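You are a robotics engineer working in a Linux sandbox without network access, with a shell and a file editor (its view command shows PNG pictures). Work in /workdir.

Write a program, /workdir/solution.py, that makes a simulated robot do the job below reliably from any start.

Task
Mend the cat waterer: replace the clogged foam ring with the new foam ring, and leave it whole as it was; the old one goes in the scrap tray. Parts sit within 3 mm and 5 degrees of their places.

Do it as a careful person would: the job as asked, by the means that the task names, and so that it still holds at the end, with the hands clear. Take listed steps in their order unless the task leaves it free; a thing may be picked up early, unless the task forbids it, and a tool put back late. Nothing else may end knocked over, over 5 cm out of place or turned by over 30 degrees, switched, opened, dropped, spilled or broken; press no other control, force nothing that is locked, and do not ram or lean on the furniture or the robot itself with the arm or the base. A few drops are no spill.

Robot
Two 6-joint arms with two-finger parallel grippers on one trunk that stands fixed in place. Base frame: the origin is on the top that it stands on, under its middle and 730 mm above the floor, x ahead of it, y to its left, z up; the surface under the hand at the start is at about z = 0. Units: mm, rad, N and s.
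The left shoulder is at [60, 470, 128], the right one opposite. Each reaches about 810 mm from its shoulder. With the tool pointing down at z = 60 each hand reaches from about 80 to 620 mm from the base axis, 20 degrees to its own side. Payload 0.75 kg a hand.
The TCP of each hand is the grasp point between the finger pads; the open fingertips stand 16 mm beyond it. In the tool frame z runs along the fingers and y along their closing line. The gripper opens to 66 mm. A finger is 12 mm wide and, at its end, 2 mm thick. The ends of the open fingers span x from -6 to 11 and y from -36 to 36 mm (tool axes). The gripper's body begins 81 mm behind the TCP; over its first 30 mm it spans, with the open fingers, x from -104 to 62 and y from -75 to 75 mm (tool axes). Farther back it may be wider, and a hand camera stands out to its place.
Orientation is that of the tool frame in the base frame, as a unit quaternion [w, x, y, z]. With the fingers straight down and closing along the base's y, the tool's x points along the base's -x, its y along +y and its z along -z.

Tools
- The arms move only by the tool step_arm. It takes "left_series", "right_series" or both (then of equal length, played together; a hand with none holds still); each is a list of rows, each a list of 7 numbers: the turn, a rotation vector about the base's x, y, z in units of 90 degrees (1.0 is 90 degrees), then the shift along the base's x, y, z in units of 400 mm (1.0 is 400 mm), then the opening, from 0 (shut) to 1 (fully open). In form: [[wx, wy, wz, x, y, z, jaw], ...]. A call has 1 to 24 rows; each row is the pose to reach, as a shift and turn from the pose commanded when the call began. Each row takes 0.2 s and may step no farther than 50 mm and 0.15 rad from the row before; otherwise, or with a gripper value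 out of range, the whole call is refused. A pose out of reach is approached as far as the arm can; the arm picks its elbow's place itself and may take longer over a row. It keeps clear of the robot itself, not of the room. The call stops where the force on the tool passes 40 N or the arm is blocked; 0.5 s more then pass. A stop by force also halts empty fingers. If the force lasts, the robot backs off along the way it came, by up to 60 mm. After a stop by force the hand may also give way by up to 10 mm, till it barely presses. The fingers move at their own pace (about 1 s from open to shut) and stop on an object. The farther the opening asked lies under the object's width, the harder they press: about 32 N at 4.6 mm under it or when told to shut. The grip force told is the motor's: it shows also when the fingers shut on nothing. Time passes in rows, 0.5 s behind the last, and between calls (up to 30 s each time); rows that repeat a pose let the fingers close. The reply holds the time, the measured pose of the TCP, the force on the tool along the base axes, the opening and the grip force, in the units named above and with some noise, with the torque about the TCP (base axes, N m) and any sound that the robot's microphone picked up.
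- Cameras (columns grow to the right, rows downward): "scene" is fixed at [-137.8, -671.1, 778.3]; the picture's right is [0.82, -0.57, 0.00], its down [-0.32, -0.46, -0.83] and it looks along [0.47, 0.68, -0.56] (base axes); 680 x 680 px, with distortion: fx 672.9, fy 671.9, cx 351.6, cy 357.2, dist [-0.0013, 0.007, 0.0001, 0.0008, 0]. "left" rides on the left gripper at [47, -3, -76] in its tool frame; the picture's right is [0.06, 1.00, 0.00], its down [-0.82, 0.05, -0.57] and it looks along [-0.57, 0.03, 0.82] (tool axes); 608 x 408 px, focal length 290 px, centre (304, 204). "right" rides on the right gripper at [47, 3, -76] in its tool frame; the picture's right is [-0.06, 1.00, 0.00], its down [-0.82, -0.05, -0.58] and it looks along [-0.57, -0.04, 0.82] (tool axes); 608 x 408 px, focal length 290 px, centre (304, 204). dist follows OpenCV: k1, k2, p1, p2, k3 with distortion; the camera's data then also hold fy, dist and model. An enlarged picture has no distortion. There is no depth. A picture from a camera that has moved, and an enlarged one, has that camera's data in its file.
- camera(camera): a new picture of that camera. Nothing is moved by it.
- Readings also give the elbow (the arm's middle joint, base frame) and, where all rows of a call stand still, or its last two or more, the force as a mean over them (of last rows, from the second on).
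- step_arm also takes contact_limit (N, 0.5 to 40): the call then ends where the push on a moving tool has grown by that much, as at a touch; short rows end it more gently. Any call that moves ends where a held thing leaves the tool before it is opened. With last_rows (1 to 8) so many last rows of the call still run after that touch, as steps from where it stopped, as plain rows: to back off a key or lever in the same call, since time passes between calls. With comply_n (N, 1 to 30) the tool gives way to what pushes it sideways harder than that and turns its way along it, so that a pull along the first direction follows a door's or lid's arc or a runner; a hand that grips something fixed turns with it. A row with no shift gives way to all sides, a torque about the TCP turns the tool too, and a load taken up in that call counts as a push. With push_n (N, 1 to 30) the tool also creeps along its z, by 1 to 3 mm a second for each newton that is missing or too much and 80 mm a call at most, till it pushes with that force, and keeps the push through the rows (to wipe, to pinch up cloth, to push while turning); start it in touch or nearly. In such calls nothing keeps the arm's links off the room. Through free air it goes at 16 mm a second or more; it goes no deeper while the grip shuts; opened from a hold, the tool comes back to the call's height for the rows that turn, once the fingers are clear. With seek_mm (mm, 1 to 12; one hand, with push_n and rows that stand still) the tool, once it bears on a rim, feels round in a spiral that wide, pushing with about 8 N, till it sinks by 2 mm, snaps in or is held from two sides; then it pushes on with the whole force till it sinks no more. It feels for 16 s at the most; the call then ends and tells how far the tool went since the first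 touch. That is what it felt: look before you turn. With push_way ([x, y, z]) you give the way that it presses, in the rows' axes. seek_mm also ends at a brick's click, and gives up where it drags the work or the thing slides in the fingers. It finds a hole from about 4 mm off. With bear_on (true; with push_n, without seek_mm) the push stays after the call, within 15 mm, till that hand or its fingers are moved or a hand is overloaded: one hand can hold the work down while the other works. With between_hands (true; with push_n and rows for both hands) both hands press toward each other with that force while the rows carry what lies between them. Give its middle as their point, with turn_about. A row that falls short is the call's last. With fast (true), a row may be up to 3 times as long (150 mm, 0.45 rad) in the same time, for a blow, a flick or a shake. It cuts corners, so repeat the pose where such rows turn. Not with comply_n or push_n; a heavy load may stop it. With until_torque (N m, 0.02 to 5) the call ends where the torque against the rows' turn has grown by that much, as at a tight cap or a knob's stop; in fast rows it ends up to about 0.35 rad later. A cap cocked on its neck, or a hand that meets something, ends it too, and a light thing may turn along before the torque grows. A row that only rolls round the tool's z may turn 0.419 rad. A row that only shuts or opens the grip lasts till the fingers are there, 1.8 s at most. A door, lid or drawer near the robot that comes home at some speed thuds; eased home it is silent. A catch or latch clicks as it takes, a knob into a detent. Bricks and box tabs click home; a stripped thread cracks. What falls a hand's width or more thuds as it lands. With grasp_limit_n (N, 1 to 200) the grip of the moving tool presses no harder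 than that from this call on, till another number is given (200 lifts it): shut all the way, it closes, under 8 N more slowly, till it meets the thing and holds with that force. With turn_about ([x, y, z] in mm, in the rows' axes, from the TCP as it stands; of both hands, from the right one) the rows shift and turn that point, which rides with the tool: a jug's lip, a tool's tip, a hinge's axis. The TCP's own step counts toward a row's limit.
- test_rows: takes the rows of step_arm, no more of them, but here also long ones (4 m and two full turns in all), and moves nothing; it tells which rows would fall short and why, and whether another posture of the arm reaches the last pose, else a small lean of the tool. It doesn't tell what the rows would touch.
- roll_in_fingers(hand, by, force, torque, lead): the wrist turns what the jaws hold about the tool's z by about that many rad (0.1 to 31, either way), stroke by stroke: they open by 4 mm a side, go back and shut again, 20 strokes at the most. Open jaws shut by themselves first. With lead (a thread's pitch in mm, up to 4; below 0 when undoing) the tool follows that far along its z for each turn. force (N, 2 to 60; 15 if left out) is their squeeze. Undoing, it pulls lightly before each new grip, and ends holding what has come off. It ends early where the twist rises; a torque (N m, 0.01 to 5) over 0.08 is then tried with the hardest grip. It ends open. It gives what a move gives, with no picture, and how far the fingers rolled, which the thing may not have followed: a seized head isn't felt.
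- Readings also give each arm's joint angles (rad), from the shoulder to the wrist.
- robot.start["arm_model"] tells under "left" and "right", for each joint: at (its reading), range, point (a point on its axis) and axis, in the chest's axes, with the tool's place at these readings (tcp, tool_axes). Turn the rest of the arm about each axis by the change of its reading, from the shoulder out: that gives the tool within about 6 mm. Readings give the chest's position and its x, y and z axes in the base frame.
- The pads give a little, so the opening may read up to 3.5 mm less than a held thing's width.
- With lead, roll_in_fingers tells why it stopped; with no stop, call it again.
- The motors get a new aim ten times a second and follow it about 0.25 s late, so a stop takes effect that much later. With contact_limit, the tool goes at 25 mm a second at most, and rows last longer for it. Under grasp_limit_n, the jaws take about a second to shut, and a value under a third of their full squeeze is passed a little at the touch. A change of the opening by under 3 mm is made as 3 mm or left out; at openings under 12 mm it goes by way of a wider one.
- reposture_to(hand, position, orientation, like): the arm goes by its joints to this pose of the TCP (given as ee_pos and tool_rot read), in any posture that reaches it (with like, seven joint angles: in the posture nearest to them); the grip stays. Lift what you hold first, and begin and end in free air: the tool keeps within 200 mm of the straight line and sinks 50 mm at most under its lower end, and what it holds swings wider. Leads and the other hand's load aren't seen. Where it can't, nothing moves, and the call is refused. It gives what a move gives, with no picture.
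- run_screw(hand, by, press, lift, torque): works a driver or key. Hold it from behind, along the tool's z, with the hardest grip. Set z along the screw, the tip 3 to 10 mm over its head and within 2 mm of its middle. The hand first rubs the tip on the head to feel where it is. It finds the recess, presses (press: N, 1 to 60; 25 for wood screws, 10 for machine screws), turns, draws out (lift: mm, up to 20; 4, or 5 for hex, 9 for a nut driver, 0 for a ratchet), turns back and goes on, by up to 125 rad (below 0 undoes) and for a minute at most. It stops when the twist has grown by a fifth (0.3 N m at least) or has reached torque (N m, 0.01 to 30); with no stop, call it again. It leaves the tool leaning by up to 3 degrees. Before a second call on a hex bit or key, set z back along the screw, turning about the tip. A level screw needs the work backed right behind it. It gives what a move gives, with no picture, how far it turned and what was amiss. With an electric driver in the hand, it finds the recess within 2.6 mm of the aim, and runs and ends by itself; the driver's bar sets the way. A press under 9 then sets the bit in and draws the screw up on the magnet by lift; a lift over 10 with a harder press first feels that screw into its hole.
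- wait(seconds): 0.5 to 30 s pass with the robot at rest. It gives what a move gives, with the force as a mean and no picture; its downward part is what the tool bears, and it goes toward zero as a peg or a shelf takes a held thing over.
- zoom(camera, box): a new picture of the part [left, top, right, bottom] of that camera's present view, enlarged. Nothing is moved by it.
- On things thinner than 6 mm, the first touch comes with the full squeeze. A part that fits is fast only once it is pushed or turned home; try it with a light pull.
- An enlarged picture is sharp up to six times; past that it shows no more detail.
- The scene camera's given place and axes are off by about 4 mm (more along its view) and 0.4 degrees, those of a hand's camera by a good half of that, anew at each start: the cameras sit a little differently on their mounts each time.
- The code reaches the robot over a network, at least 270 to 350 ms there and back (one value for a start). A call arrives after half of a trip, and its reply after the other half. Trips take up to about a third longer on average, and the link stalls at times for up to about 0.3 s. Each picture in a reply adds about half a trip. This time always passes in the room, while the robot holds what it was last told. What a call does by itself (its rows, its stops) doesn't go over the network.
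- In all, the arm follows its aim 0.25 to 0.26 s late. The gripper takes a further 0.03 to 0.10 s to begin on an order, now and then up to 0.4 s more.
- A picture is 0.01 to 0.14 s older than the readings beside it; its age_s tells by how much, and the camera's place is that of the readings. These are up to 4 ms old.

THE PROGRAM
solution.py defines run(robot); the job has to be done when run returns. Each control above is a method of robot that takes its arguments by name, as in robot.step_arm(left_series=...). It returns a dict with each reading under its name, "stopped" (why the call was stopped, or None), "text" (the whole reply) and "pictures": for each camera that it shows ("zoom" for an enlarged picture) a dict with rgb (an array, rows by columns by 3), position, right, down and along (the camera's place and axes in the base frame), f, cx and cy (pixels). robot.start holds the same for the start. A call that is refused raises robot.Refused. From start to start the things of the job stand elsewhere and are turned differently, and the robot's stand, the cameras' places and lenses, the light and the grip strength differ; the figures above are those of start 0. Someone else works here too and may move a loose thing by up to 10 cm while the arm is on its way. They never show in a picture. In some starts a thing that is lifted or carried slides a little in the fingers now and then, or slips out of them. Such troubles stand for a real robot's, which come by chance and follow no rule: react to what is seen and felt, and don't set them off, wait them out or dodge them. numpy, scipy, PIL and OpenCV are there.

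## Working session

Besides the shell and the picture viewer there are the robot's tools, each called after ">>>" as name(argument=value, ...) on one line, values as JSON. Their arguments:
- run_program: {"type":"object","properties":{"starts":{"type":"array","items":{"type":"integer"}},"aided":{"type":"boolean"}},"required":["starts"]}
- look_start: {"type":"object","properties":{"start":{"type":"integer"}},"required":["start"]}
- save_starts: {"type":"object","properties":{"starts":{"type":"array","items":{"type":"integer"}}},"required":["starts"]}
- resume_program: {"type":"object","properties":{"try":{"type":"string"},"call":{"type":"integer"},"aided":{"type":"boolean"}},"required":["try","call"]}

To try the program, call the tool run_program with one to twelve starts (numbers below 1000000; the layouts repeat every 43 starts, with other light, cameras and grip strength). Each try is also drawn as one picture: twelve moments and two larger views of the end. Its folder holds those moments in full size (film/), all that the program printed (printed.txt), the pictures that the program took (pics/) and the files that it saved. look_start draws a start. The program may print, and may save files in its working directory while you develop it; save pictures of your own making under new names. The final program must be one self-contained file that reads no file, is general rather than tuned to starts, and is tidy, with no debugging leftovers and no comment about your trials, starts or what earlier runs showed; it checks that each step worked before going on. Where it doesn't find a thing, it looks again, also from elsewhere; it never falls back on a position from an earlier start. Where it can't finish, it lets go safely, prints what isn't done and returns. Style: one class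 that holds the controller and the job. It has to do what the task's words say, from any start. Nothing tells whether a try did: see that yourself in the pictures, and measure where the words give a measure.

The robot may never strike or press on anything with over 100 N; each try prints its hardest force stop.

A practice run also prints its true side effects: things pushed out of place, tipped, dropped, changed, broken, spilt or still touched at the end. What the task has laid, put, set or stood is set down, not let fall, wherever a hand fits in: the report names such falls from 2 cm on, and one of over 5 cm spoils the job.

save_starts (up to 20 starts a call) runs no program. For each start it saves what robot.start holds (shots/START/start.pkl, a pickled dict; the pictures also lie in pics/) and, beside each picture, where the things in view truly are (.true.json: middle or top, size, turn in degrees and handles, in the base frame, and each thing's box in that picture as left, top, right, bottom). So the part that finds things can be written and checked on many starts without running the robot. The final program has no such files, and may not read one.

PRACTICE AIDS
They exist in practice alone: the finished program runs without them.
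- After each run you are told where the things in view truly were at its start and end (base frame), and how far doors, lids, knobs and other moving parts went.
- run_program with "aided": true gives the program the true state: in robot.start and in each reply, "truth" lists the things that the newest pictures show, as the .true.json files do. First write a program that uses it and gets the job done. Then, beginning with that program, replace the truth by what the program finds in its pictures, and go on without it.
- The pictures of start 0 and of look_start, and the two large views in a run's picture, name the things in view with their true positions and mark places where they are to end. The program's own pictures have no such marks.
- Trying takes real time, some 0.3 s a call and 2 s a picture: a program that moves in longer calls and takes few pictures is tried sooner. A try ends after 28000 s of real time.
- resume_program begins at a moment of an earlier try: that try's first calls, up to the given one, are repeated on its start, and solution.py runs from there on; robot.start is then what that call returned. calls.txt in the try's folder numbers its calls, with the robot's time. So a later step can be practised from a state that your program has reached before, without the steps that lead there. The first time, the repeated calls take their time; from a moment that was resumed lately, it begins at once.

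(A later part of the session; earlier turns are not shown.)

```bash
cd /workdir && cp -r src src_070 && cat src/a_base.py src/b_parts.py src/c_vision.py
```

```text
import contextlib
import itertools
from types import SimpleNamespace

import cv2
import numpy as np
from numpy.linalg import inv, norm
from scipy.optimize import least_squares
from scipy.spatial.transform import Rotation

DEG = np.pi / 180
PAD = 3.0   # the middle of the finger pads lies this far along the tool's x from the TCP


# ---------------------------------------------------------------- poses (4 x 4 matrices)

def frame(pos=(0, 0, 0), turn=(0, 0, 0)):
    """The pose with this position and this rotation vector."""
    pose = np.eye(4)
    pose[:3, :3], pose[:3, 3] = cv2.Rodrigues(np.array(turn, float))[0], pos
    return pose


def frame_of_axes(pos, axes):
    """The pose with this position and these x, y and z axes."""
    return frame(pos, Rotation.from_matrix(np.transpose(axes)).as_rotvec())


def between(a, b):
    """The shift and turn, in base axes, that lead from pose a to pose b."""
    return np.r_[b[:3, 3] - a[:3, 3], Rotation.from_matrix(b[:3, :3] @ a[:3, :3].T).as_rotvec()]


def moved(pose, shift, turn=(0, 0, 0)):
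    """A pose after a shift and a turn about its own origin, both in base axes."""
    out = frame(turn=turn) @ pose
    out[:3, 3] = pose[:3, 3] + shift
    return out


def at_height(pose, z):
    return moved(pose, (0, 0, z - pose[2, 3]))


def placed(pose, points):
    return points @ pose[:3, :3].T + pose[:3, 3]


def tilt(pose):
    return np.arccos(np.clip(pose[2, 2], -1, 1))


def heading(pose):
    return np.arctan2(pose[1, 0] - pose[0, 1], pose[0, 0] + pose[1, 1])


def wrapped(angle):
    return (angle + np.pi) % (2 * np.pi) - np.pi


def hand_pose(pos, yaw=0.0, lean=0.0):
    """A tool pose with the fingers down, or leaning toward the direction yaw."""
    return frame(pos, (0, 0, yaw)) @ frame(turn=(0, np.pi - lean, 0))


def grid(*axes):
    return np.stack(np.meshgrid(*axes, indexing="ij"), -1).reshape(-1, len(axes))


def span(reach, step):
    count = int(np.ceil(reach / step))
    return np.linspace(-reach, reach, 2 * count + 1)


# ---------------------------------------------------------------- the parts
# Heights count from the basin's foot with the waterer whole, so a part in its place has the basin's pose.
# Edges are rows of a point and a direction; solids are rings (r0, r1, z0, z1); walls are (r, z0, z1).

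COLOURS = {"pink": (335, 28, 0.10), "green": (145, 35, 0.16),       # hue, width, least saturation
           "brown": (42, 30, 0.18), "blue": (212, 22, 0.40), "red": (357, 16, 0.45)}


def line(a, b, count):
    way = np.subtract(b, a)
    return np.c_[a + np.outer((np.arange(count) + 0.5) / count, way), np.tile(way / norm(way), (count, 1))]


def repeated(count, edges):
    turns = [frame(turn=(0, 0, 2 * np.pi * i / count)) for i in range(count)]
    return np.vstack([np.c_[placed(t, edges[:, :3]), placed(t, edges[:, 3:])] for t in turns])


def circles(*rings):
    return np.vstack([repeated(int(np.clip(2 * r, 30, 110)), np.array([[r, 0, z, 0, 1, 0.0]])) for r, z in rings])


def bars(count, r0, r1, z, inner, outer):
    return repeated(count, np.vstack([line((r0, s * inner, z), (r1, s * outer, z), 3) for s in (-0.5, 0.5)]))


def petals(z):
    a = np.linspace(-1.7, 1.7, 11)
    return repeated(8, np.c_[17.9 + 8.6 * np.cos(a), 7.1 * np.sin(a), 0 * a + z, -1.2 * np.sin(a), np.cos(a), 0 * a])


def tint(name, r, z):
    return name, circles((r, z))[::3, :3]


def make_part(name, edges, solids, **more):
    """Besides its shape, a part has the height of its foot and top and the room that it takes with the hand round
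    it. The grip on it has a height, a turn and a width, and the fingers come at it with a given opening.
    Slants are the angles, in degrees, at which it may lie after a fall. Heading is its turn in the waterer."""
    plain = dict(pattern=np.zeros((0, 6)), fold=0, walls=[], tints=[], room=50, twist=0, opening=66, soft=False,
                 slants=(15, 30, 45), pose=None, heading=None)
    return SimpleNamespace(name=name, edges=edges, solids=solids, **{**plain, **more})


def make_ring(name, colour):
    return make_part(name, circles((27.9, 36), (19.6, 36.6), (27.9, 6.2), (19.7, 6.5)), [(19.7, 28, 6, 36.5)],
                     walls=[(28, 6, 36)], tints=[tint(colour, 24, 26)], foot=6, top=38, grip=34, width=51, soft=True,
                     slants=(22, 45, 68, 90))


def make_parts():
    basin = make_part(
        "basin", circles((84.7, 67.7), (79.3, 68.3), (77.9, 48.6), (70, 48.6), (70, 11), (64, 5), (79, 3)),
        [(79.5, 84, 49, 68), (70, 79, 0, 49), (0, 70, 0, 5)], foot=0, top=70, room=88, grip=0)
    pump = make_part(
        "pump", circles((16.9, 37.5), (18.6, 6.3)), [(0, 18.6, 6, 35.5), (0, 16.9, 35, 37.5)], walls=[(18.7, 8, 35)],
        foot=6, top=49, grip=34, width=37.4, opening=58, slants=(25, 55, 90))
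    riser = make_part(
        "riser tube", circles((26, 40.5), (6.8, 120.8), (4.8, 121)), [(0, 26, 39, 41), (0, 7.5, 41, 121)],
        walls=[(7.9, 48, 118)], foot=39, top=122, grip=108, width=14.5, opening=36, slants=(20, 40, 60, 80, 102))
    tray = make_part(
        "filter tray", circles((75.3, 62.3), (70.8, 62.1), (70.8, 54.5), (14.3, 86), (8.7, 86)),
        [(9, 14.3, 54, 86), (71, 75.3, 50, 62), (9, 75, 50, 54.5)], pattern=bars(18, 30, 63, 54.5, 2.3, 2.3),
        fold=18, tints=[tint("green", 72, 57)], foot=50, top=86, room=77, grip=82, width=30, opening=52)
    carbon = make_part(
        "carbon filter", circles((67.8, 62.3), (60.7, 62.3), (29.5, 62.3), (20.4, 82.4), (16.5, 83.3)),
        [(16.5, 20.4, 62.3, 83.3), (16.5, 67.8, 55, 62.3)], pattern=bars(6, 33, 59, 62.3, 8, 14),
        fold=6, foot=55, top=83, room=68, grip=84.3, width=40.7, opening=62)
    lid = make_part(
        "steel top", circles((86, 77.4), (85.6, 71), (81.7, 77.7), (78.1, 72.9), (28.5, 73.5), (25.2, 99.2),
                             (21.5, 99.5)),
        [(21.5, 26, 74, 99.5), (81.7, 86, 70, 77.4), (21.5, 86, 70, 73)], pattern=bars(24, 62, 74, 73.3, 2.3, 2.3),
        walls=[(26.6, 78, 97)], fold=24, foot=64, top=100, room=87, grip=96, width=53.5)
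    flower = make_part(
        "flower spout", circles((9.8, 132.5), (14.3, 107)), [(0, 25, 125, 129.6), (0, 14.3, 108, 125)],
        pattern=np.vstack([petals(125), petals(129.6)]), walls=[(14.3, 107, 123)], tints=[tint("pink", 18, 128)],
        fold=8, foot=108, top=136, grip=132, width=50, twist=67.5 * DEG, slants=(30, 57, 90, 125, 165))
    old, new = make_ring("clogged foam ring", "brown"), make_ring("new foam ring", "blue")
    return basin, pump, old, new, riser, tray, carbon, lid, flower


def joined(parts):
    """These parts in their places as one shape, with the colours of the top one and the pattern of the top disc."""
    disc = max(reversed(parts), key=lambda part: part.fold > 0 and part.room > 60)
    return make_part("waterer", np.vstack([part.edges for part in parts]), sum((part.solids for part in parts), []),
                     walls=sum((part.walls for part in parts), []), tints=parts[-1].tints,
                     pattern=disc.pattern, fold=disc.fold)


def squashed(ring, gap, across):
    """A foam ring between fingers that close along the direction across."""
    scale = np.eye(3) - max(0, 1 - gap / 55.6) * np.outer(across, across)
    return make_part(ring.name, ring.edges @ np.kron(np.eye(2), scale), ring.solids, tints=ring.tints)


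def middle_of(shape):
    return frame((0, 0, shape.edges[:, 2].mean()))


def askew(part):
    """How far a part's pattern is turned from the way that it sat in the waterer."""
    if not part.fold or part.heading is None:
        return 0.0
    return wrapped(part.fold * (heading(part.pose) - part.heading)) / part.fold


def lowest(part, pose):
    """The height of a part's lowest point at this pose."""
    return min(z * pose[2, 2] - r * np.sin(tilt(pose)) for _, r, *ends in part.solids for z in ends) + pose[2, 3]


def resting(part, pose, place):
    """This pose shifted till the part's middle is over a place and its lowest point at the height of that."""
    middle = placed(pose, np.array([0, 0, (part.foot + part.top) / 2]))
    return moved(pose, place - np.r_[middle[:2], lowest(part, pose)])


def stood(part, pose, floor):
    """The pose of a part that stands upright on a floor, below its middle at this pose."""
    middle = placed(pose, np.array([0, 0, (part.foot + part.top) / 2]))
    return frame((*middle[:2], floor - part.foot), (0, 0, heading(pose)))


def finger(side, gap, length):
    """Corners of a finger's end and of its cross-section some way back, in the tool frame."""
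    return np.array([[PAD + x * (4.6 + 0.19 * back), side * (gap / 2 + out * (4.2 + 0.44 * back)), 16 - back]
                     for back in (0, length) for x, out in ((-1, 0), (1, 0), (1, 1), (-1, 1))])


def hand_points(gap):
    """Points on the fingers and on the near end of the gripper's body, in the tool frame."""
    body = grid(np.linspace(-104, 62, 12), np.linspace(-75, 75, 11), [-81])
    return np.vstack([body] + [finger(side, gap, back) for side in (-1, 1) for back in range(12, 97, 12)])


def fingertips(gap):
    ends = [finger(side, gap, 20) for side in (-1, 1)]
    return make_part("fingertips", np.vstack([line(c[a], c[b], 8) for c in ends
                                              for a, b in ((0, 1), (0, 4), (2, 6))]), [])


# ---------------------------------------------------------------- pictures

def make_view(picture):
    """A picture with its camera's pose, and a mask of the pixels that count."""
    rgb = np.ascontiguousarray(picture["rgb"], np.uint8)
    pose = frame_of_axes(picture["position"], [picture["right"], picture["down"], picture["along"]])
    return SimpleNamespace(rgb=rgb, pose=pose, f=float(picture["f"]), maps={},
                           centre=np.array([picture["cx"], picture["cy"]]) - 0.5,
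                           free=np.ones(rgb.shape[:2], np.float32))


def project(view, points):
    local = (points - view.pose[:3, 3]) @ view.pose[:3, :3]
    return local[..., :2] / np.maximum(local[..., 2:], 1.0) * view.f + view.centre


def pixel_size(view, shape, pose):
    return norm((pose @ middle_of(shape) - view.pose)[:3, 3]) / view.f


def sample(image, pixels):
    """The values of an image at these pixels; zero outside it."""
    flat = np.clip(pixels, -9, 9999).reshape(-1, 2).astype(np.float32)
    values = cv2.remap(image, np.resize(flat, (len(flat) // 1000 + 1, 1000, 2)), None, cv2.INTER_LINEAR)
    return values.reshape(-1, *image.shape[2:])[:len(flat)].reshape(pixels.shape[:-1] + image.shape[2:])


def slopes(view, blur):
    """The structure tensor of the picture's colours, relative to the brightness around."""
    if blur not in view.maps:
        smooth = cv2.GaussianBlur(view.rgb.astype(np.float32), (0, 0), blur)
        dx, dy = (cv2.Sobel(smooth, -1, i, 1 - i, scale=blur / 8) for i in (1, 0))
        gain = view.free / (cv2.GaussianBlur(smooth.mean(2), (0, 0), 8) + 30) ** 2
        view.maps[blur] = np.dstack([(dx * dx).mean(2), (dx * dy).mean(2), (dy * dy).mean(2)]) * gain[..., None]
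    return view.maps[blur]


def contrast(view, pixels, normals, blur):
    """How strongly the colour changes across these normals."""
    tensor, nx, ny = sample(slopes(view, blur), pixels), normals[..., 0], normals[..., 1]
    across = tensor[..., 0] * nx * nx + 2 * tensor[..., 1] * nx * ny + tensor[..., 2] * ny * ny
    along = tensor[..., 0] + tensor[..., 2] - across
    return np.sqrt(np.maximum(across - 2 * along, 0))


def colour_mask(view, name):
    """The pixels of this colour. Pale colours also count where the picture is overexposed."""
    if name not in view.maps:
        hue, width, least = COLOURS[name]
        hsv = cv2.cvtColor(cv2.GaussianBlur(view.rgb, (0, 0), 0.8).astype(np.float32) / 255, cv2.COLOR_RGB2HSV)
        near = np.abs((hsv[..., 0] - hue + 180) % 360 - 180) < width
        washed_out = (hsv[..., 2] > 0.92) & (name in ("pink", "green"))
        view.maps[name] = (near & (hsv[..., 1] > least) & (hsv[..., 2] > 0.08) | washed_out) * view.free
    return view.maps[name]


def hidden(solids, points, eye):
    """Which points these solid rings hide from the eye."""
    ray, out = eye - points, np.zeros(len(points), bool)
    rise = np.where(np.abs(ray[:, 2]) < 1e-6, 1e-6, ray[:, 2])
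    nearest = -(points[:, :2] * ray[:, :2]).sum(1) / ((ray[:, :2] ** 2).sum(1) + 1e-9)
    for r0, r1, z0, z1 in solids:
        ends = np.sort((np.array([[z0 + 0.6], [z1 - 0.6]]) - points[:, 2]) / rise, axis=0).clip(0, 1)
        a, b, c = (norm(points[:, :2] + ray[:, :2] * s[:, None], axis=1) for s in (*ends, nearest.clip(*ends)))
        out |= (ends[1] > ends[0]) & (c < r1 - 0.3) & (np.maximum(a, b) > r0 + 0.3)
    return out


def outline(view, shape, pose, edges, others=()):
    """Of these edges and the shape's walls, the points that nothing hides, and their normals in the picture."""
    eye = placed(inv(pose), view.pose[:3, 3])
    for r, z0, z1 in shape.walls if edges is not shape.pattern else ():
        side = np.arccos(min(1, r / (norm(eye[:2]) + 1e-6)))
        for a in np.arctan2(eye[1], eye[0]) + np.array([side, -side] if side > 0.5 else []):
            x, y = r * np.cos(a), r * np.sin(a)
            edges = np.vstack([edges, line((x, y, z0), (x, y, z1), int(z1 - z0) // 3)])
    edges = edges[~hidden(shape.solids, edges[:, :3], eye)]
    for solids, place in others:
        local = inv(place)
        edges = edges[~hidden(solids, placed(local @ pose, edges[:, :3]), placed(local, view.pose[:3, 3]))]
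    points = edges[:, :3]
    way = project(view, placed(pose, points + 0.1 * edges[:, 3:])) - project(view, placed(pose, points))
    return points, way[:, ::-1] * [-1, 1] / (norm(way, axis=1, keepdims=True) + 1e-9)


def without(view, parts):
    """The same view, in which the edges that it shows of these parts don't count."""
    free = view.free.copy()
    for part in parts:
        others = [(other.solids, other.pose) for other in parts if other is not part]
        points, normals, off, clear = match(view, part, part.pose, 2.5, others)
        for pixel in (project(view, placed(part.pose, points)) + normals * off[:, None])[clear > 0.3]:
            cv2.circle(free, pixel.round().astype(int).tolist(), 3, 0, -1)
    return SimpleNamespace(**{**vars(view), "free": free, "maps": {}})


def search(view, shape, pose, shifts, others, blur):
    """The shift of a pose at which the shape's plain edges and colours fit best, and how well."""
    points, normals = outline(view, shape, pose, shape.edges, others)
    score = np.ones(len(shifts))
    for name, spots in shape.tints:
        pixels = project(view, placed(pose, spots) + shifts[:, None])
        share = sample(colour_mask(view, name), pixels).sum(1) / (sample(view.free, pixels).sum(1) + 1)
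        score *= np.minimum(1, 2 * share)
    keep, thin = score > 0.3, slice(None, None, len(points) // 200 + 1)
    if not keep.any() or len(points) < 8:
        return 0.0, pose
    pixels = project(view, placed(pose, points[thin]) + shifts[keep, None])
    strength, seen = contrast(view, pixels, normals[thin], blur), sample(view.free, pixels).sum(1)
    score = score[keep] * (strength / (strength + 0.03)).sum(1) / (seen + 0.25 * pixels.shape[1])
    return score.max(), moved(pose, shifts[keep][score.argmax()])


def align_pattern(view, shape, pose, others):
    """The pose turned about its axis, by the least angle, till its slots, spokes or petals fit."""
    def score(turned):
        points, normals = outline(view, shape, turned, shape.pattern, others)
        pixels = project(view, placed(turned, points))[:, None] + normals[:, None] * span(1.5, 0.75)[:, None]
        strength = contrast(view, pixels, normals[:, None], 0.8)
        return (strength / (strength + 0.05)).sum() / (sample(view.free, pixels).sum() + 25)
    return max((pose @ frame(turn=(0, 0, a)) for a in span(np.pi / shape.fold, DEG)), key=score)


def match(view, shape, pose, reach, others):
    """For each edge point in sight, how far off along its normal the picture shows an edge, and how clearly."""
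    points, normals = outline(view, shape, pose, np.vstack([shape.edges, shape.pattern]), others)
    pixels = project(view, placed(pose, points))
    seen = sample(view.free, pixels) > 0.99
    points, normals, pixels, steps = points[seen], normals[seen], pixels[seen], span(reach + 0.5, 0.5)
    strength = contrast(view, pixels[:, None] + normals[:, None] * steps[:, None], normals[:, None], 0.8)
    before, here, after = strength[:, :-2], strength[:, 1:-1], strength[:, 2:]
    clear = ((here >= before) & (here > after) & (here > 0.006)) * here / (here + 0.02)
    best = np.arange(len(points)), (clear * np.exp(-(steps[1:-1] / reach) ** 2)).argmax(1)
    bend = np.minimum(before[best] - 2 * here[best] + after[best], -1e-9)
    off = steps[1:-1][best[1]] + np.clip(0.25 * (before[best] - after[best]) / bend, -0.5, 0.5)
    return points, normals, off, clear[best]


def refine(views, shape, pose, spread, others=(), reaches=(5, 3, 2, 1.5), prior=None):
    """Fits a pose to the edges in these views; spread tells how far (mm, rad) it may be off its prior.
    Gives the pose and the share of the outline that the pictures bear out."""
    middle = middle_of(shape)
    pose, prior = pose @ middle, (pose if prior is None else prior) @ middle
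    spread, quality = np.array(spread, float), 0.0
    for reach in reaches:
        points, normals, off, clear = zip(*[match(view, shape, pose @ inv(middle), reach, others) for view in views])
        off, clear = np.concatenate(off), np.concatenate(clear)
        if len(off) < 20:
            return pose @ inv(middle), 0.0

        def across(candidate):
            return np.concatenate([(project(view, placed(candidate, spots - middle[:3, 3])) * ways).sum(1)
                                   for view, spots, ways in zip(views, points, normals)])
        start, nudges = across(pose), np.diag([0.1, 0.1, 0.1, 1e-3, 1e-3, 1e-3])
        slope = np.array([(across(moved(pose, n[:3], n[3:])) - start) / n.sum() for n in nudges]).T
        for _ in range(5):
            miss = start + off - across(pose)
            weight = clear ** 2 / (1 + (4 * miss / reach) ** 2) * min(1, 150 / len(off))
            step = np.linalg.solve(slope.T * weight @ slope + np.diag(spread ** -2),
                                   slope.T * weight @ miss + between(pose, prior) / spread ** 2)
            pose = moved(pose, step[:3], step[3:])
        quality = (np.minimum(1, 2 * clear) * np.exp(-(miss / 0.8) ** 2)).sum() / (len(off) + 10)
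    return pose @ inv(middle), quality


def scan(view, shape, guess, reach, rise, others, blur=1.6):
    """Searches within reach of a guess, tile by tile, since the outline changes with the line of sight."""
    step = 1.4 * blur * pixel_size(view, shape, guess)
    count = int(np.ceil(reach / 45))
    tiles = (np.arange(count) * 2 + 1 - count) * reach / count
    shifts = grid(span(reach / count, step), span(reach / count, step), span(rise, 2 * step))
    return [search(view, shape, moved(guess, tile), shifts, others, blur) for tile in grid(tiles, tiles, [0])]


def best_of(finds, count):
    return [pose for score, pose in sorted(finds, key=lambda find: -find[0])[:count] if score > 0]


def locate(view, shape, guess, reach, spread, others=()):
    """The pose of a shape within reach of a guess, and the share of its outline that the picture bears out."""
    middle = middle_of(shape)

    def fit(pose, reaches):
        pose = align_pattern(view, shape, pose, others) if shape.fold else pose
        turn = frame(turn=(0, 0, heading(inv(guess) @ pose)))
        prior = moved(guess @ turn, between(guess @ middle, pose @ middle)[:3] * [1, 1, 0])
        return refine([view], shape, pose, spread, others, reaches, prior)
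    fits = [fit(pose, (5, 3, 2, 1.5)) for pose in best_of(scan(view, shape, guess, reach, spread[2], others), 3)]
    best, quality = max(fits + [(guess, 0.0)], key=lambda found: found[1])
    for _ in range(4):      # circles one within another mislead the fit, so it is also begun nearer, farther and tipped
        if not 0.2 < quality < 0.85:
            break
        ray, before = (best @ middle - view.pose)[:3, 3], quality
        tip = ray * [1, 1, 0] / norm(ray[:2]) * spread[4]
        nudges = [np.r_[ray * 0.02, 0, 0, 0], np.r_[0, 0, 0, np.cross(tip, [0, 0, 1])], np.r_[0, 0, 0, tip]]
        for nudge in [sign * nudge for nudge in nudges for sign in (-1, 1)] + [np.zeros(6)]:
            start = moved(best @ middle, nudge[:3], nudge[3:]) @ inv(middle)
            best, quality = max((best, quality), fit(start, (2.5, 2, 1.5)), key=lambda found: found[1])
        if quality < before + 0.01:
            break
    return best, quality


def locate_loose(view, shape, guess, reach, spread, others=()):
    """Locates a shape that may also have tipped, or lie higher or lower than it should."""
    pose, quality = locate(view, shape, guess, reach, spread, others)
    if quality < 0.6:
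        other, rival = locate(view, shape, guess, reach, TIPPED, others)
        if rival > quality + 0.08:
            return other, rival
    return pose, quality


def shown(view, shape, pose, others=()):
    """The share of a shape's outline that a view can show: not hidden by others, and not falling on itself."""
    edges = np.vstack([shape.edges, shape.pattern])
    pixels = project(view, placed(pose, outline(view, shape, pose, edges, others)[0]))
    cells = pixels[sample(view.free, pixels) > 0.5] * pixel_size(view, shape, pose) / 2
    return len(np.unique(cells.round(), axis=0)) / len(outline(view, shape, pose, edges)[0])


def locate_fallen(views, part, places, known):
    """Searches several views for a part that may lie at any slant, within reach of one of these places and at about
    its height. Gives the likeliest poses."""
    views, others = [without(view, known) for view in views], [(other.solids, other.pose) for other in known]

    def rate(view, guess, spread, reaches):
        pose, quality = refine([view], part, guess, spread, others, reaches)
        sunk = lowest(part, pose) < -8 - 1.5 * spread[2]
        return 0.0 if sunk else quality * np.sqrt(shown(view, part, pose, others)), pose

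    def apart(a, b):
        return norm(((a - b) @ middle_of(part))[:2, 3])
    fits, poses = [], []
    for view, slant in itertools.product(views, np.radians((1, *part.slants))):
        turns = [frame(turn=(slant * np.cos(a), slant * np.sin(a), 0)) for a in span(np.pi, 0.3 / np.sin(slant))[1:]]
        finds = [find for place, reach in places for turn in turns
                 for find in scan(view, part, resting(part, turn, place), reach, 0, others, 2.2)]
        for pose in best_of([rate(view, guess, FALLEN, (8, 5, 3, 2)) for guess in best_of(finds, 40)], 4):
            for reaches in (12, 8, 5), (8, 5, 3, 3):
                pose = align_pattern(view, part, pose, others) if part.fold else pose
                pose, _ = refine(views, part, pose, FALLEN, others, reaches)
            ratings = sorted(rate(each, pose, NEARLY, (3, 2, 1.5))[0] for each in views)
            fits.append((np.mean(ratings[-3:]) - 0.25 - apart(pose, part.pose) / 2000, pose))
    for pose in best_of(fits, len(fits)):
        if all(apart(pose, other) > 25 for other in poses):
            poses.append(pose)
    return poses[:3]


def locate_scrap_tray(view):
    """The pose of the red tray's rim, or None."""
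    xs, ys = np.arange(-100, 800, 2.0), np.arange(-500, 900, 2.0)
    red = sample(colour_mask(view, "red"), project(view, grid(xs, ys, [30]))).reshape(len(xs), -1) > 0.5
    red = cv2.morphologyEx(red.astype(np.uint8), cv2.MORPH_CLOSE, np.ones((5, 5)))
    best, pose = 0.8, None
    for blob in cv2.findContours(red, cv2.RETR_EXTERNAL, cv2.CHAIN_APPROX_SIMPLE)[0]:
        (j, i), size, _ = cv2.minAreaRect(blob)
        short, long = 2 * min(size), 2 * max(size)
        fill = 4 * cv2.contourArea(cv2.convexHull(blob)) / (short * long + 1)
        if 85 < short < 145 and 105 < long < 165 and fill > best:
            best, pose = fill, frame((xs[0] + 2 * i, ys[0] + 2 * j, 30))
    return pose


def map_clutter(views, waterer):
    """For each cell of the bench, how far the views show it as other than bare and even: 0 to 1."""
    cells, total, count = grid(FLOOR_X, FLOOR_Y, [BOARD / 2]), 0.1, 0.1
    for view in views:
        pixels, tensor = project(view, cells), slopes(view, 1.6)
        behind = hidden([(0, 95, 0, 85), (0, 35, 0, 145)], cells - waterer[:3, 3], (view.pose - waterer)[:3, 3])
        seen = sample(view.free, pixels) * ~behind
        total = total + seen * np.clip(np.sqrt(sample(tensor[..., 0] + tensor[..., 2], pixels)) / 0.03 - 0.7, 0, 1)
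        count = count + seen
    return (total / count).reshape(len(FLOOR_X), -1).astype(np.float32)
```

```bash
cd /workdir && cat src/d_arm.py; sed -n 1,380p src/e_job.py
```

```text
# ---------------------------------------------------------------- the arms' model

JOINTS = [0, 1, 3, 4, 5, 6]
PLAY = np.array([2.0, 8.0, 5.0, 2.2, 3.5, 3.5]) * 1e-3      # half the dead band that friction gives each joint, rad
PLAY_GROWTH = np.array([0, 25, 0, 0, 0, 0]) * 1e-6          # and what it gains for each mm of the hand's lever
STILL = np.array([0.6, 1.2, 1.2, 1.5, 1.2, 2.5]) * 1e-3     # smaller joint moves are left out
STIFFNESS = np.array([180, 180, 300, 75, 75, 30]) * 1e3     # N mm / rad
HAND = 200.0                                                # from the wrist to the TCP
FOLD, STRETCH = 190.0, 592.0                                # from the shoulder to the wrist, at least and at most
MOST_ROLL = 160 * DEG                                       # a wrist that is rolled farther comes too near its end


def told_pose(reply, name):
    w, x, y, z = reply[name + "_tool_rot"]
    return frame(reply[name + "_ee_pos"], Rotation.from_quat([x, y, z, w]).as_rotvec())


def make_arm(name, start):
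    """An arm's geometry and state. Its joints read q, truly stand at q + skew, and are commanded to aim.
    Its camera is told to be at one pose on the tool, and truly lies off that by mount."""
    model, chest = start["arm_model"][name], np.array(start["chest position"])
    axes = np.array(model["axis"])[JOINTS]
    return SimpleNamespace(
        name=name, zero=np.array(model["at"])[JOINTS], axes=axes / norm(axes, axis=1, keepdims=True),
        points=np.array(model["point"])[JOINTS] + chest, tool=frame_of_axes(model["tcp"] + chest, model["tool_axes"]),
        camera=inv(told_pose(start, name)) @ make_view(start["pictures"][name]).pose, mount=np.zeros(3),
        skew=np.zeros(6), jaw=1.0, holds=None)


def outward(arm, pos):
    """The direction from the arm's shoulder to a place."""
    return np.arctan2(pos[1] - arm.points[0, 1], pos[0] - arm.points[0, 0])


def roll(arm, pose):
    """How far the wrist is rolled from its middle at this pose of the tool."""
    return wrapped(heading(pose @ hand_pose((0, 0, 0))) - outward(arm, pose[:3, 3]))


def distance(arm, pose):
    return norm(pose[:2, 3] - arm.points[0, :2])


def to_wrist(arm, pose):
    """The way from the shoulder to the wrist at this pose of the tool."""
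    return placed(pose, np.array([0, 0, -HAND])) - arm.points[1]


def attains(arm, pose):
    """Whether the arm gets to this pose of the tool, and some way above it."""
    return abs(roll(arm, pose)) < MOST_ROLL + 3 * DEG and FOLD < norm(to_wrist(arm, pose) + [0, 0, 45]) < STRETCH


def within_reach(arm, pose):
    """A tool pose, shifted level toward or away from the shoulder till the arm reaches it with a bent elbow."""
    wrist = to_wrist(arm, pose)
    out = norm(wrist[:2])
    return moved(pose, wrist * [1, 1, 0] * (np.clip(out, FOLD, np.sqrt(STRETCH ** 2 - wrist[2] ** 2)) / out - 1))


def forward(arm, q):
    """The tool's pose and the Jacobian at the joint angles q."""
    chain, axes, points = np.eye(4), [], []
    for axis, point, angle in zip(arm.axes, arm.points, q - arm.zero):
        axes.append(chain[:3, :3] @ axis)
        points.append(placed(chain, point))
        chain = frame(points[-1], axes[-1] * angle) @ frame(-points[-1]) @ chain
    pose = chain @ arm.tool
    return pose, np.c_[np.cross(axes, pose[:3, 3] - points), axes].T


def solve(arm, pose, q):
    """Joint angles near q that put the tool at this pose, or as near as they get."""
    weight = np.array([1, 1, 1, 200, 200, 200.0])
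    for _ in range(30):
        now, jacobian = forward(arm, q)
        miss, jacobian = weight * between(now, pose), weight[:, None] * jacobian
        if np.abs(miss).max() < 0.01:
            break
        step = np.linalg.solve(jacobian.T @ jacobian + 25 * np.eye(6), jacobian.T @ miss)
        q = q + step / max(1, np.abs(step).max() / 0.3)
    return q


def play(arm, q):
    return PLAY + PLAY_GROWTH * np.abs(forward(arm, q)[1][2])


def plan(arm, poses):
    """Joint aims that lead the tool through these poses in spite of the friction, and each joint's last way."""
    q, held, lag, way, aims = arm.q, arm.q, arm.aim - arm.q, np.zeros(6), []
    for pose in poses:
        q = solve(arm, pose, q + arm.skew) - arm.skew
        if q[2] < min(0.35, arm.q[2] - 0.02):       # a straight elbow can't be steered
            raise InterruptedError(f"The {arm.name} arm does not reach that far")
        moves, band = np.abs(q - held) > STILL, play(arm, q)
        way = np.where(moves, np.sign(q - held), way)
        held = np.where(moves | (way * (q - held) > 0), q, held)
        lag = np.where(way != 0, way * band, np.clip(lag, -band / 2, band / 2))
        aims.append(held + lag)
    return aims, way


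def anchor(arm, before, way):
    """Corrects the aim on record after a move: a joint that was sent on trails its aim by the play, or by less if
    it has not moved. The rows count from the aim, so what is amiss in it then stays out of later moves."""
    travel, expected = np.abs(arm.q - before), arm.q + way * play(arm, arm.q)
    slid = (travel > 0.0015) | (travel.max() > 0.12)
    arm.aim = np.where((way != 0) & (slid | (way * (arm.aim - expected) > 0)), expected, arm.aim)


def fit_skew(arm, sights, place, doubt):
    """The joints' offsets and the waterer's pose that agree best with these sights of it, each one a pair of
    joint angles and its pose in the tool frame. It stands upright, within doubt (mm) of this place."""
    def misses(x):
        out = [x[:6] / 0.04, x[6:] / doubt]
        for q, seen in sights:
            pose = forward(arm, q + x[:6])[0] @ seen
            noise = (norm(seen[:3, 3]) / 200) ** 2
            miss = np.r_[(placed(pose, [0, 0, 70.0]) - [0, 0, 70] - place - x[6:]) / 0.8, pose[:2, 2] / 0.002] / noise
            out.append(miss / (1 + miss @ miss / 50) ** 0.25)
        return np.concatenate(out)
    x = least_squares(misses, np.r_[arm.skew, 0, 0, 0], x_scale=[0.01] * 6 + [3] * 3).x
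    return x[:6], place + x[6:]


# ---------------------------------------------------------------- the controller and the job

BOARD = 9.0                                             # height of the project board's top
REACH = 525.0                                           # how far from its shoulder a hand works with the fingers down
UPRIGHT = 14 * DEG                                      # a part that leans more has fallen over
MOST_LEAN = 55 * DEG                                    # a low hand that leans more comes too near the bench
POST = 25.0                                             # radius of the robot's post, which stands at the origin
LIGHT, FIRM = 1, 200                                    # limits of the grip on foam and on the other parts, N
GOOD = 0.40                                             # a fit counts if the picture bears out this share of it
SURE = 0.55                                             # the same, for a part that is not where it should be
LEVEL = [9, 9, 3, 0.7 * DEG, 0.7 * DEG, 8 * DEG]        # how far off the pose of a standing thing may be
ROUGHLY = [9, 9, 12, 2.8 * DEG, 2.8 * DEG, 8 * DEG]     # the same, seen from an arm that isn't calibrated
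TIPPED = [9, 9, 12, 5 * DEG, 5 * DEG, 8 * DEG]          # that of a thing that rests on an edge
FALLEN = [9, 9, 9, 12 * DEG, 12 * DEG, 12 * DEG]        # that of a thing that has fallen over
NEARLY = [2, 2, 2, DEG, DEG, 2 * DEG]                   # that of a thing found in other views
IN_HAND = [6, 2, 5, 1.5 * DEG, 4 * DEG, 8 * DEG]        # and that of a thing between the fingers
FLOOR_X, FLOOR_Y = np.arange(0, 560, 5.0), np.arange(-200, 700, 5.0)


class WatererRepair:
    """Controls both arms and mends the waterer. A try at one step that has to be begun anew raises
    InterruptedError; what ends the job raises RuntimeError."""

    def __init__(self, robot):
        self.robot, self.sounds = robot, ""
        self.left, self.right = self.arms = [make_arm(name, robot.start) for name in ("left", "right")]
        self.read(robot.start)
        for arm in self.arms:
            arm.aim, arm.rest = arm.q, arm.pose
        self.parts = list(make_parts())
        self.basin, self.pump, self.old_ring, self.new_ring = self.parts[:4]
        self.riser, self.tray, self.carbon, self.lid, self.flower = self.parts[4:]
        self.stack = [part for part in self.parts if part is not self.new_ring]
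        self.push_fits = [self.pump, self.riser, self.flower]
        self.scrap = self.clutter = self.bearing = None
        self.retrying, self.failed_grips = False, []

    # ------------------------------------------------------------ moving

    def read(self, reply):
        self.sounds += "".join(told for told in reply.get("text", "").splitlines() if told.startswith("heard"))
        for arm in self.arms if "left_ee_pos" in reply else ():
            arm.q = solve(arm, told_pose(reply, arm.name), np.array(reply[arm.name + "_joint angles"])[JOINTS])
            arm.pose = forward(arm, arm.q + arm.skew)[0]
            arm.gap, arm.force = reply[arm.name + "_finger_gap"], np.array(reply[arm.name + "_force"])

    def send(self, arm, aims, **options):
        """Plays joint aims as rows of step_arm, and lets the arm come to rest. Tells why it was stopped, if it was."""
        queue = [arm.aim]
        for aim in aims + aims[-1:] * 2:
            step = between(forward(arm, queue[-1])[0], forward(arm, aim)[0])
            queue += list(np.linspace(queue[-1], aim, int(max(norm(step[:3]) / 45, norm(step[3:]) / 0.13)) + 2)[1:])
        for first in range(0, len(queue) - 1, 24):
            chunk = queue[first:first + 25]
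            poses = [forward(arm, aim)[0] for aim in chunk]
            steps = [between(poses[0], pose) for pose in poses[1:]]
            rows = [np.r_[step[3:] / (np.pi / 2), step[:3] / 400, arm.jaw].tolist() for step in steps]
            reply = self.robot.step_arm(**{arm.name + "_series": rows}, **options)
            self.read(reply)
            stopped, short = reply["stopped"], "out of reach" in reply["text"]
            arm.aim = arm.q if stopped or short else chunk[-1]
            for other in self.arms:
                if f"({other.name} hand)" in (stopped or ""):
                    other.aim = other.q
            if short:
                raise InterruptedError(f"The {arm.name} hand fell short of its aim")
            if stopped:
                break
        if arm.holds and "left the tool" in (stopped or ""):
            self.read(self.robot.wait(seconds=1.5))     # if it has, the fingers shut
        if arm.holds and arm.gap < arm.gripped - (14 if arm.holds.soft else 7):
            self.note_slip(arm)
        return stopped

    def note_slip(self, arm):
        """Takes it that what the hand held stands below it, in the waterer or on the bench."""
        part, arm.holds = arm.holds, None
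        part.pose = stood(part, arm.pose @ arm.held, BOARD)
        if norm(between(part.pose, self.basin.pose)[:2]) < 20:
            part.pose = self.basin.pose
            self.stack += [part] * (part not in self.stack)
        raise InterruptedError(f"The {part.name} slipped from the fingers")

    def move(self, arm, *goals, step=30, **options):
        """Leads the tool straight through these poses, step mm a row. Tells why it was stopped, if it was."""
        poses = [arm.pose]
        for goal in goals:
            start, way = poses[-1], between(poses[-1], goal)
            count = int(np.ceil(max(norm(way[:3]) / step, norm(way[3:]) / 0.09) - 1e-6))
            poses += [moved(start, way[:3] * i / count, way[3:] * i / count) for i in range(1, count + 1)]
        before, (aims, way) = arm.q, plan(arm, poses[1:] or poses)
        stopped = self.send(arm, aims, **options)
        if not stopped:
            anchor(arm, before, way)
        return stopped

    def travel(self, arm, goal, level=BOARD + 180, step=30):
        """Takes the tool to a pose: up to a safe level, across and down. A wide turn goes by the wrist's middle."""
        way, route = between(arm.pose, goal), []
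        if norm(way[:2]) > 20 or norm(way[3:]) > 30 * DEG:
            route = [within_reach(arm, at_height(pose, max(level, pose[2, 3]))) for pose in (arm.pose, goal)]
        if route and (norm(way[3:]) > 100 * DEG or abs(roll(arm, goal) - roll(arm, arm.pose)) > np.pi):
            middle = (route[0] + route[1])[:3, 3] / 2
            route.insert(1, hand_pose(middle, outward(arm, middle)))
        if self.move(arm, *route, goal, step=step):
            raise InterruptedError(f"The {arm.name} hand met something on its way")

    def rise(self, arm, level, pose=None):
        """Raises the tool to a level, over this pose or else over the one that it has."""
        pose = arm.pose if pose is None else pose
        self.move(arm, within_reach(arm, at_height(pose, max(level, pose[2, 3]))), step=10)

    def settle(self, arm, goal, within=1.0, **options):
        for _ in range(4):
            miss = between(arm.pose, goal)
            if norm(miss[:2]) < within and abs(miss[2]) < 3 * within and norm(miss[3:]) < within * DEG:
                return
            self.move(arm, goal, step=8, **options)

    def lower(self, arm, goal, beyond, limit=6, slack=2.0):
        """Lowers the tool to a pose, or a little beyond, till it touches. Gives the height left above the pose."""
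        for _ in range(4):
            before = arm.pose[2, 3]
            stopped = self.move(arm, moved(goal, (0, 0, -beyond)), step=3.5, contact_limit=limit)
            if arm.pose[2, 3] < goal[2, 3] + slack or stopped and arm.pose[2, 3] > before - 1:
                break
        return arm.pose[2, 3] - goal[2, 3]

    def load(self, arm, rest, force):
        """Bends the soft arm from the joint angles rest so that the tool pulls up, or presses down, with this force."""
        bend, band = forward(arm, rest)[1][2] * force / STIFFNESS, play(arm, rest)
        return self.send(arm, list(np.linspace(arm.aim, rest + bend + np.clip(3 * bend, -band, band), 5)[1:]))

    def bear(self, arm, force):
        """Shifts the aim till a tool that is held fast reads this downward push, and none to the side."""
        for _ in range(3):
            excess = arm.force - [0, 0, force]
            if norm(excess) > 4:
                self.send(arm, [arm.aim + 0.6 * (excess @ forward(arm, arm.q)[1][:3]) / STIFFNESS])

    def set_jaw(self, arm, gap, **options):
        arm.jaw = min(1.0, gap / 66)
        self.send(arm, [arm.aim], **options)

    # ------------------------------------------------------------ seeing

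    def picture(self, camera):
        reply = self.robot.camera(camera=camera)
        self.read(reply)
        return make_view(reply["pictures"][camera])

    def look(self, arm, masked=True):
        """A view from a hand's camera, in true base axes and with the fingers masked."""
        view = self.picture(arm.name)
        arm.q = solve(arm, view.pose @ inv(arm.camera), arm.q)      # the arm settles a little after its last reading
        arm.pose = forward(arm, arm.q + arm.skew)[0]
        view.pose = arm.pose @ frame(arm.mount) @ arm.camera
        for side in (-1, 1) if masked else ():
            hull = cv2.convexHull(project(view, placed(arm.pose, finger(side, arm.gap, 75))).round().astype(np.int32))
            cv2.fillConvexPoly(view.free, hull, 0)
            cv2.polylines(view.free, [hull], True, 0, 8)
        return view

    def align_camera(self, arm):
        """Works out from the fingertips in its picture where the camera sits on its mount."""
        view = self.look(arm, masked=False)
        seen, quality = locate(view, fingertips(arm.gap), arm.pose, 8, [4, 4, 9, 1e-4, 1e-4, 1e-4])
        if quality > GOOD:
            arm.mount = arm.mount + between(seen, arm.pose)[:3] @ arm.pose[:3, :3]
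        return quality > GOOD

    def beside(self, part, reach=np.inf):
        """The solids and poses of the other parts within reach of one."""
        return [(other.solids, other.pose) for other in self.parts if other is not part and other.pose is not None
                and norm(other.pose[:2, 3] - part.pose[:2, 3]) < reach]

    def note_waterer(self, pose):
        for part in self.stack:
            part.pose = pose

    def sight_waterer(self, view, reach):
        """Finds the waterer in a view, within reach of where it was, and notes its pose. Tells whether it was there."""
        core = [member for member in self.stack if member in (self.basin, self.pump, self.riser)]
        shape = joined(self.stack if len(core) > 1 else core)       # without the pump, a ring may stand anywhere
        whole, quality = locate(view, shape, frame(self.basin.pose[:3, 3]), reach, LEVEL)
        if self.riser not in self.stack:                            # a pump that was torn loose may be off its place
            core = [self.basin]
        spread = [2, 2, 0.3, 0.1 * DEG, 0.1 * DEG, 0.1 * DEG] if self.lid in self.stack else LEVEL
        others = [(member.solids, whole) for member in self.stack if member not in core]
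        pose, alone = refine([view], joined(core), whole, spread, others, (4, 3, 2, 1.5))
        found = quality > GOOD or alone > GOOD and len(core) == 1
        if found:
            self.note_waterer(whole)
            self.basin.pose = pose
        return found

    def sight(self, view, part, reach):
        """Finds a part in a view, within reach of where it was, and notes its pose. Tells whether it was there."""
        guesses, least = [part.pose], GOOD if reach < 50 or part in self.stack else SURE
        if part in self.stack and self.sight_waterer(view, reach):
            if part is self.basin:
                return True
            seat, reach = frame(part.pose[:3, 3]), 40 if self.stack == [self.basin, part] else 3
            guesses = [seat] + [guess for guess in guesses if guess[2, 3] > seat[2, 3] + 4]     # it may be caught above
        elif part in self.stack:        # what lies under it may be askew
            reach, least = 15, SURE
        fits = [locate_loose(view, part, guess, reach, LEVEL if tilt(guess) < UPRIGHT else FALLEN,
                             self.beside(part, 60)) for guess in guesses]
        pose, quality = max(fits, key=lambda fit: fit[1])
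        covered = part not in self.stack and shown(view, part, pose, self.beside(part)) < 0.4 * shown(view, part, pose)
        if quality <= least or covered:
            return False
        part.pose = pose
        return True

    def sight_fallen(self, arm, views, part):
        """Searches these views for a part that has fallen on the bench, or on or into the waterer, and takes a closer
        look where it seems to be. Tells whether it was there."""
        if part is self.basin or part in self.stack[:-1]:
            return False
        place, centre = placed(part.pose, np.array([0, 0, part.grip])), self.basin.pose[:3, 3]
        places = [(np.r_[place[:2], BOARD - 3], 225)]
        if norm((place - centre)[:2]) < 160:
            floors = (70,) if self.tray in self.stack and part is not self.tray else (6, 35, 65)
            places += [(centre + [0, 0, floor], 80) for floor in floors]
        before = part.pose, self.stack
        self.stack = [other for other in self.stack if other is not part]
        for pose in locate_fallen(views, part, places, [other for other in self.parts if other is not part]):
            part.pose = pose
            self.travel(arm, self.above(part, 70, 20, arm=arm))
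            if self.sight(self.look(arm), part, 15):
                return True
        part.pose, self.stack = before
        return False

    def clearance(self, pose, gap, but):
        """How near the hand at this pose comes to the scrap tray and to all parts but one."""
        points, least = placed(pose, hand_points(gap)), np.inf
        for solids, place in self.beside(but) + [([(0, 75, 0, 5)], self.scrap)] * (self.scrap is not None):
            x, y, z = placed(inv(place), points).T
            for r0, r1, z0, z1 in solids:
                least = min(least, np.max([r0 - np.hypot(x, y), np.hypot(x, y) - r1, z - z1, z0 - 20 - z], 0).min())
        return least

    def roomiest(self, arm, poses, part):
        """Of these poses of the hand at a part, the first that has room enough and has not failed, or else the best."""
        def merit(pose):
            to_post = norm(placed(pose, hand_points(66))[:, :2], axis=1).min() - POST
            room = round(min(12, to_post, self.clearance(pose, part.opening, part)))
            failures = sum(norm(between(pose, grip) / [9, 9, 9, 0.2, 0.2, 0.2]) < 1 for grip in self.failed_grips)
            return attains(arm, pose), room - 15 * failures
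        return max(poses, key=merit)

    def above(self, part, rise, back=0.0, aside=0.0, arm=None):
        """A pose of the tool over the grip on a part, from which its camera sees the part. It looks along x, or from
        the side of its shoulder where the robot's post is in the way."""
        arm, grip = arm or self.left, placed(part.pose, np.array([0, 0, part.grip]))
        ahead = outward(arm, grip) if grip[0] - back < 80 and abs(grip[1]) < 160 else 0.0
        pos = placed(frame(grip, (0, 0, ahead)), np.array([-back, aside, rise]))
        yaw = ahead + np.arctan2(-aside, back)
        if part in self.stack:
            pos[2] = max(pos[2], part.pose[2, 3] + self.stack[-1].top + 25)
        while part not in self.stack and self.clearance(hand_pose(pos, yaw), 66, part) < 10:
            pos[2] += 10
        return within_reach(arm, hand_pose(pos, yaw))

    def find(self, arm, part):
        """Looks for a part where it was, then from other places and at any slant, then all over the bench."""
        for lost in False, True:
            if lost and part in self.stack:
                self.note_waterer(self.discover(joined(self.stack), 0, 0.3))
            elif lost:
                part.pose = self.discover(part, part.foot, GOOD)
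            views = []
            for rise, back, aside in (90, 40, 0), (170, 70, 0), (150, 70, 80), (150, 70, -80), (190, 170, 0):
                self.travel(arm, self.above(part, rise, back, aside, arm))
                views.append(self.look(arm))
                if self.sight(views[-1], part, 15) or self.sight(views[-1], part, 135):
                    return
            if self.sight_fallen(arm, views, part):
                return
        raise RuntimeError(f"the {part.name} was not found")

    def discover_scrap_tray(self, views=()):
        for view in itertools.chain(views, self.overviews()):
            pose = locate_scrap_tray(view)
            if pose is not None:
                return pose
        raise RuntimeError("the scrap tray was not found")

    def find_scrap_tray(self):
        """Looks down on the scrap tray where it was, then from other places, then all over the bench."""
        for back, aside in (60, 0), (170, 0), (130, 120), (130, -120):
            self.travel(self.left, within_reach(self.left, hand_pose(self.scrap[:3, 3] + [-back, aside, 250])))
            pose = locate_scrap_tray(self.look(self.left))
            if pose is not None:
                break
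        self.scrap = self.discover_scrap_tray() if pose is None else pose

    def calibrate(self, arm, stations, doubt):
        """Looks at the waterer from these poses relative to it, and works out the offsets of the arm's joints.
        Gives the views, in the corrected axes."""
        views, sights, place, aligned = [], [], np.r_[self.basin.pose[:2, 3], BOARD], False
        for station in stations:
            self.travel(arm, moved(station, self.basin.pose[:3, 3]))
            aligned = aligned or self.align_camera(arm)
            view = self.look(arm)
            views.append((view, arm.q))
            guess = frame(self.basin.pose[:3, 3])
            pose, quality = locate(view, joined(self.stack), guess, 45 if sights else 135, ROUGHLY)
            if quality > GOOD and aligned:
                if not sights and norm(pose[:2, 3] - place[:2]) > 45:       # it has been moved
                    place, doubt = np.r_[pose[:2, 3], BOARD], 30
                sights.append((arm.q, inv(arm.pose) @ pose))
                arm.skew, found = fit_skew(arm, sights, place, [doubt, doubt, 0.5])
                arm.pose = forward(arm, arm.q + arm.skew)[0]
                if arm is self.left:
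                    self.note_waterer(frame(found))
        if len(sights) < 2:
            raise InterruptedError(f"The {arm.name} hand's camera did not see the waterer well")
        for view, q in views:
            view.pose = forward(arm, q + arm.skew)[0] @ frame(arm.mount) @ arm.camera
        return [view for view, _ in views]

    def overviews(self):
        """Views of the whole bench: from the scene camera, with the arms out of its way, then from the left hand."""
        for arm in self.arms:
            if norm(between(arm.pose, arm.rest)[:3]) > 40:
                self.travel(arm, arm.rest)
        yield self.picture("scene")
        for x, y in (250, 250), (220, 100), (250, 450), (110, 200), (380, 330):
            self.travel(self.left, hand_pose((x, y, 330)))
            yield self.look(self.left)

    def discover(self, shape, foot, least):
        """Searches the whole bench for a standing thing."""
        for view in self.overviews():
            spread = LEVEL if view.f > 400 else ROUGHLY
            pose, quality = locate(view, shape, frame((280, 130, BOARD - foot)), 400, spread)
            if quality > least:
                return pose
        raise RuntimeError(f"the {shape.name} was not found")

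    def survey(self):
        """Finds the things, calibrates both arms on the waterer and maps where the bench is bare."""
        self.note_waterer(frame(self.discover(joined(self.stack), 0, 0.25)[:3, 3]))
        self.new_ring.pose = self.discover(self.new_ring, self.new_ring.foot, GOOD)
        views = self.calibrate(self.left, [hand_pose((-80, 20, 250)), hand_pose((-40, 210, 320)),
                                           hand_pose((-290, 50, 340)), hand_pose((-30, 0, 180))], 8)
        self.scrap = self.discover_scrap_tray(views[1:])
        self.clutter = map_clutter(views, self.basin.pose)
        self.make_way_for(self.right)
        self.calibrate(self.right, [hand_pose((-70, -190, 230), 70 * DEG, 10 * DEG),
                                    hand_pose((-60, -130, 170), 65 * DEG, 30 * DEG)], 1)
        self.make_way_for(self.left)

    def make_way_for(self, arm):
        """Takes the other hand to where it waits."""
        if arm is self.left:
            other, goal = self.right, hand_pose((-50, -330, 230), 85 * DEG, 30 * DEG)
        else:
            other, goal = self.left, hand_pose((-80, 150, 300))
        other.jaw, goal = 1.0, moved(goal, self.basin.pose[:3, 3])
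        if norm(between(other.pose, goal)[:3]) > 40:
            self.travel(other, goal)

    # ------------------------------------------------------------ handling

    def free_spot(self, part, arms):
        """A bare place for a part that these arms reach, leaving room for the bigger parts still to come off."""
        spots = grid(FLOOR_X, FLOOR_Y)
        taken = [(other.pose[:2, 3], other.room) for other in self.parts
                 if other is self.basin or other not in self.stack + [part] and other.pose is not None]
        taken += [(self.scrap[:2, 3], 70), (np.zeros(2), 70)] + [(arm.points[0, :2], 110) for arm in self.arms]
        ranges = np.array([norm(spots - arm.points[0, :2], axis=1) for arm in arms])
        usable = (ranges.max(0) < REACH) & (ranges.min(0) > 200)
        later = [other for other in self.stack[1:] if other.room > part.room and self.old_ring in self.stack]
        for each in sorted(later, key=lambda other: -other.room) + [part]:
            room = np.min([norm(spots - place, axis=1) - size for place, size in taken], axis=0) - each.room
            disc = cv2.getStructuringElement(cv2.MORPH_ELLIPSE, (2 * int(each.room / 5) + 3,) * 2).astype(np.float32)
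```

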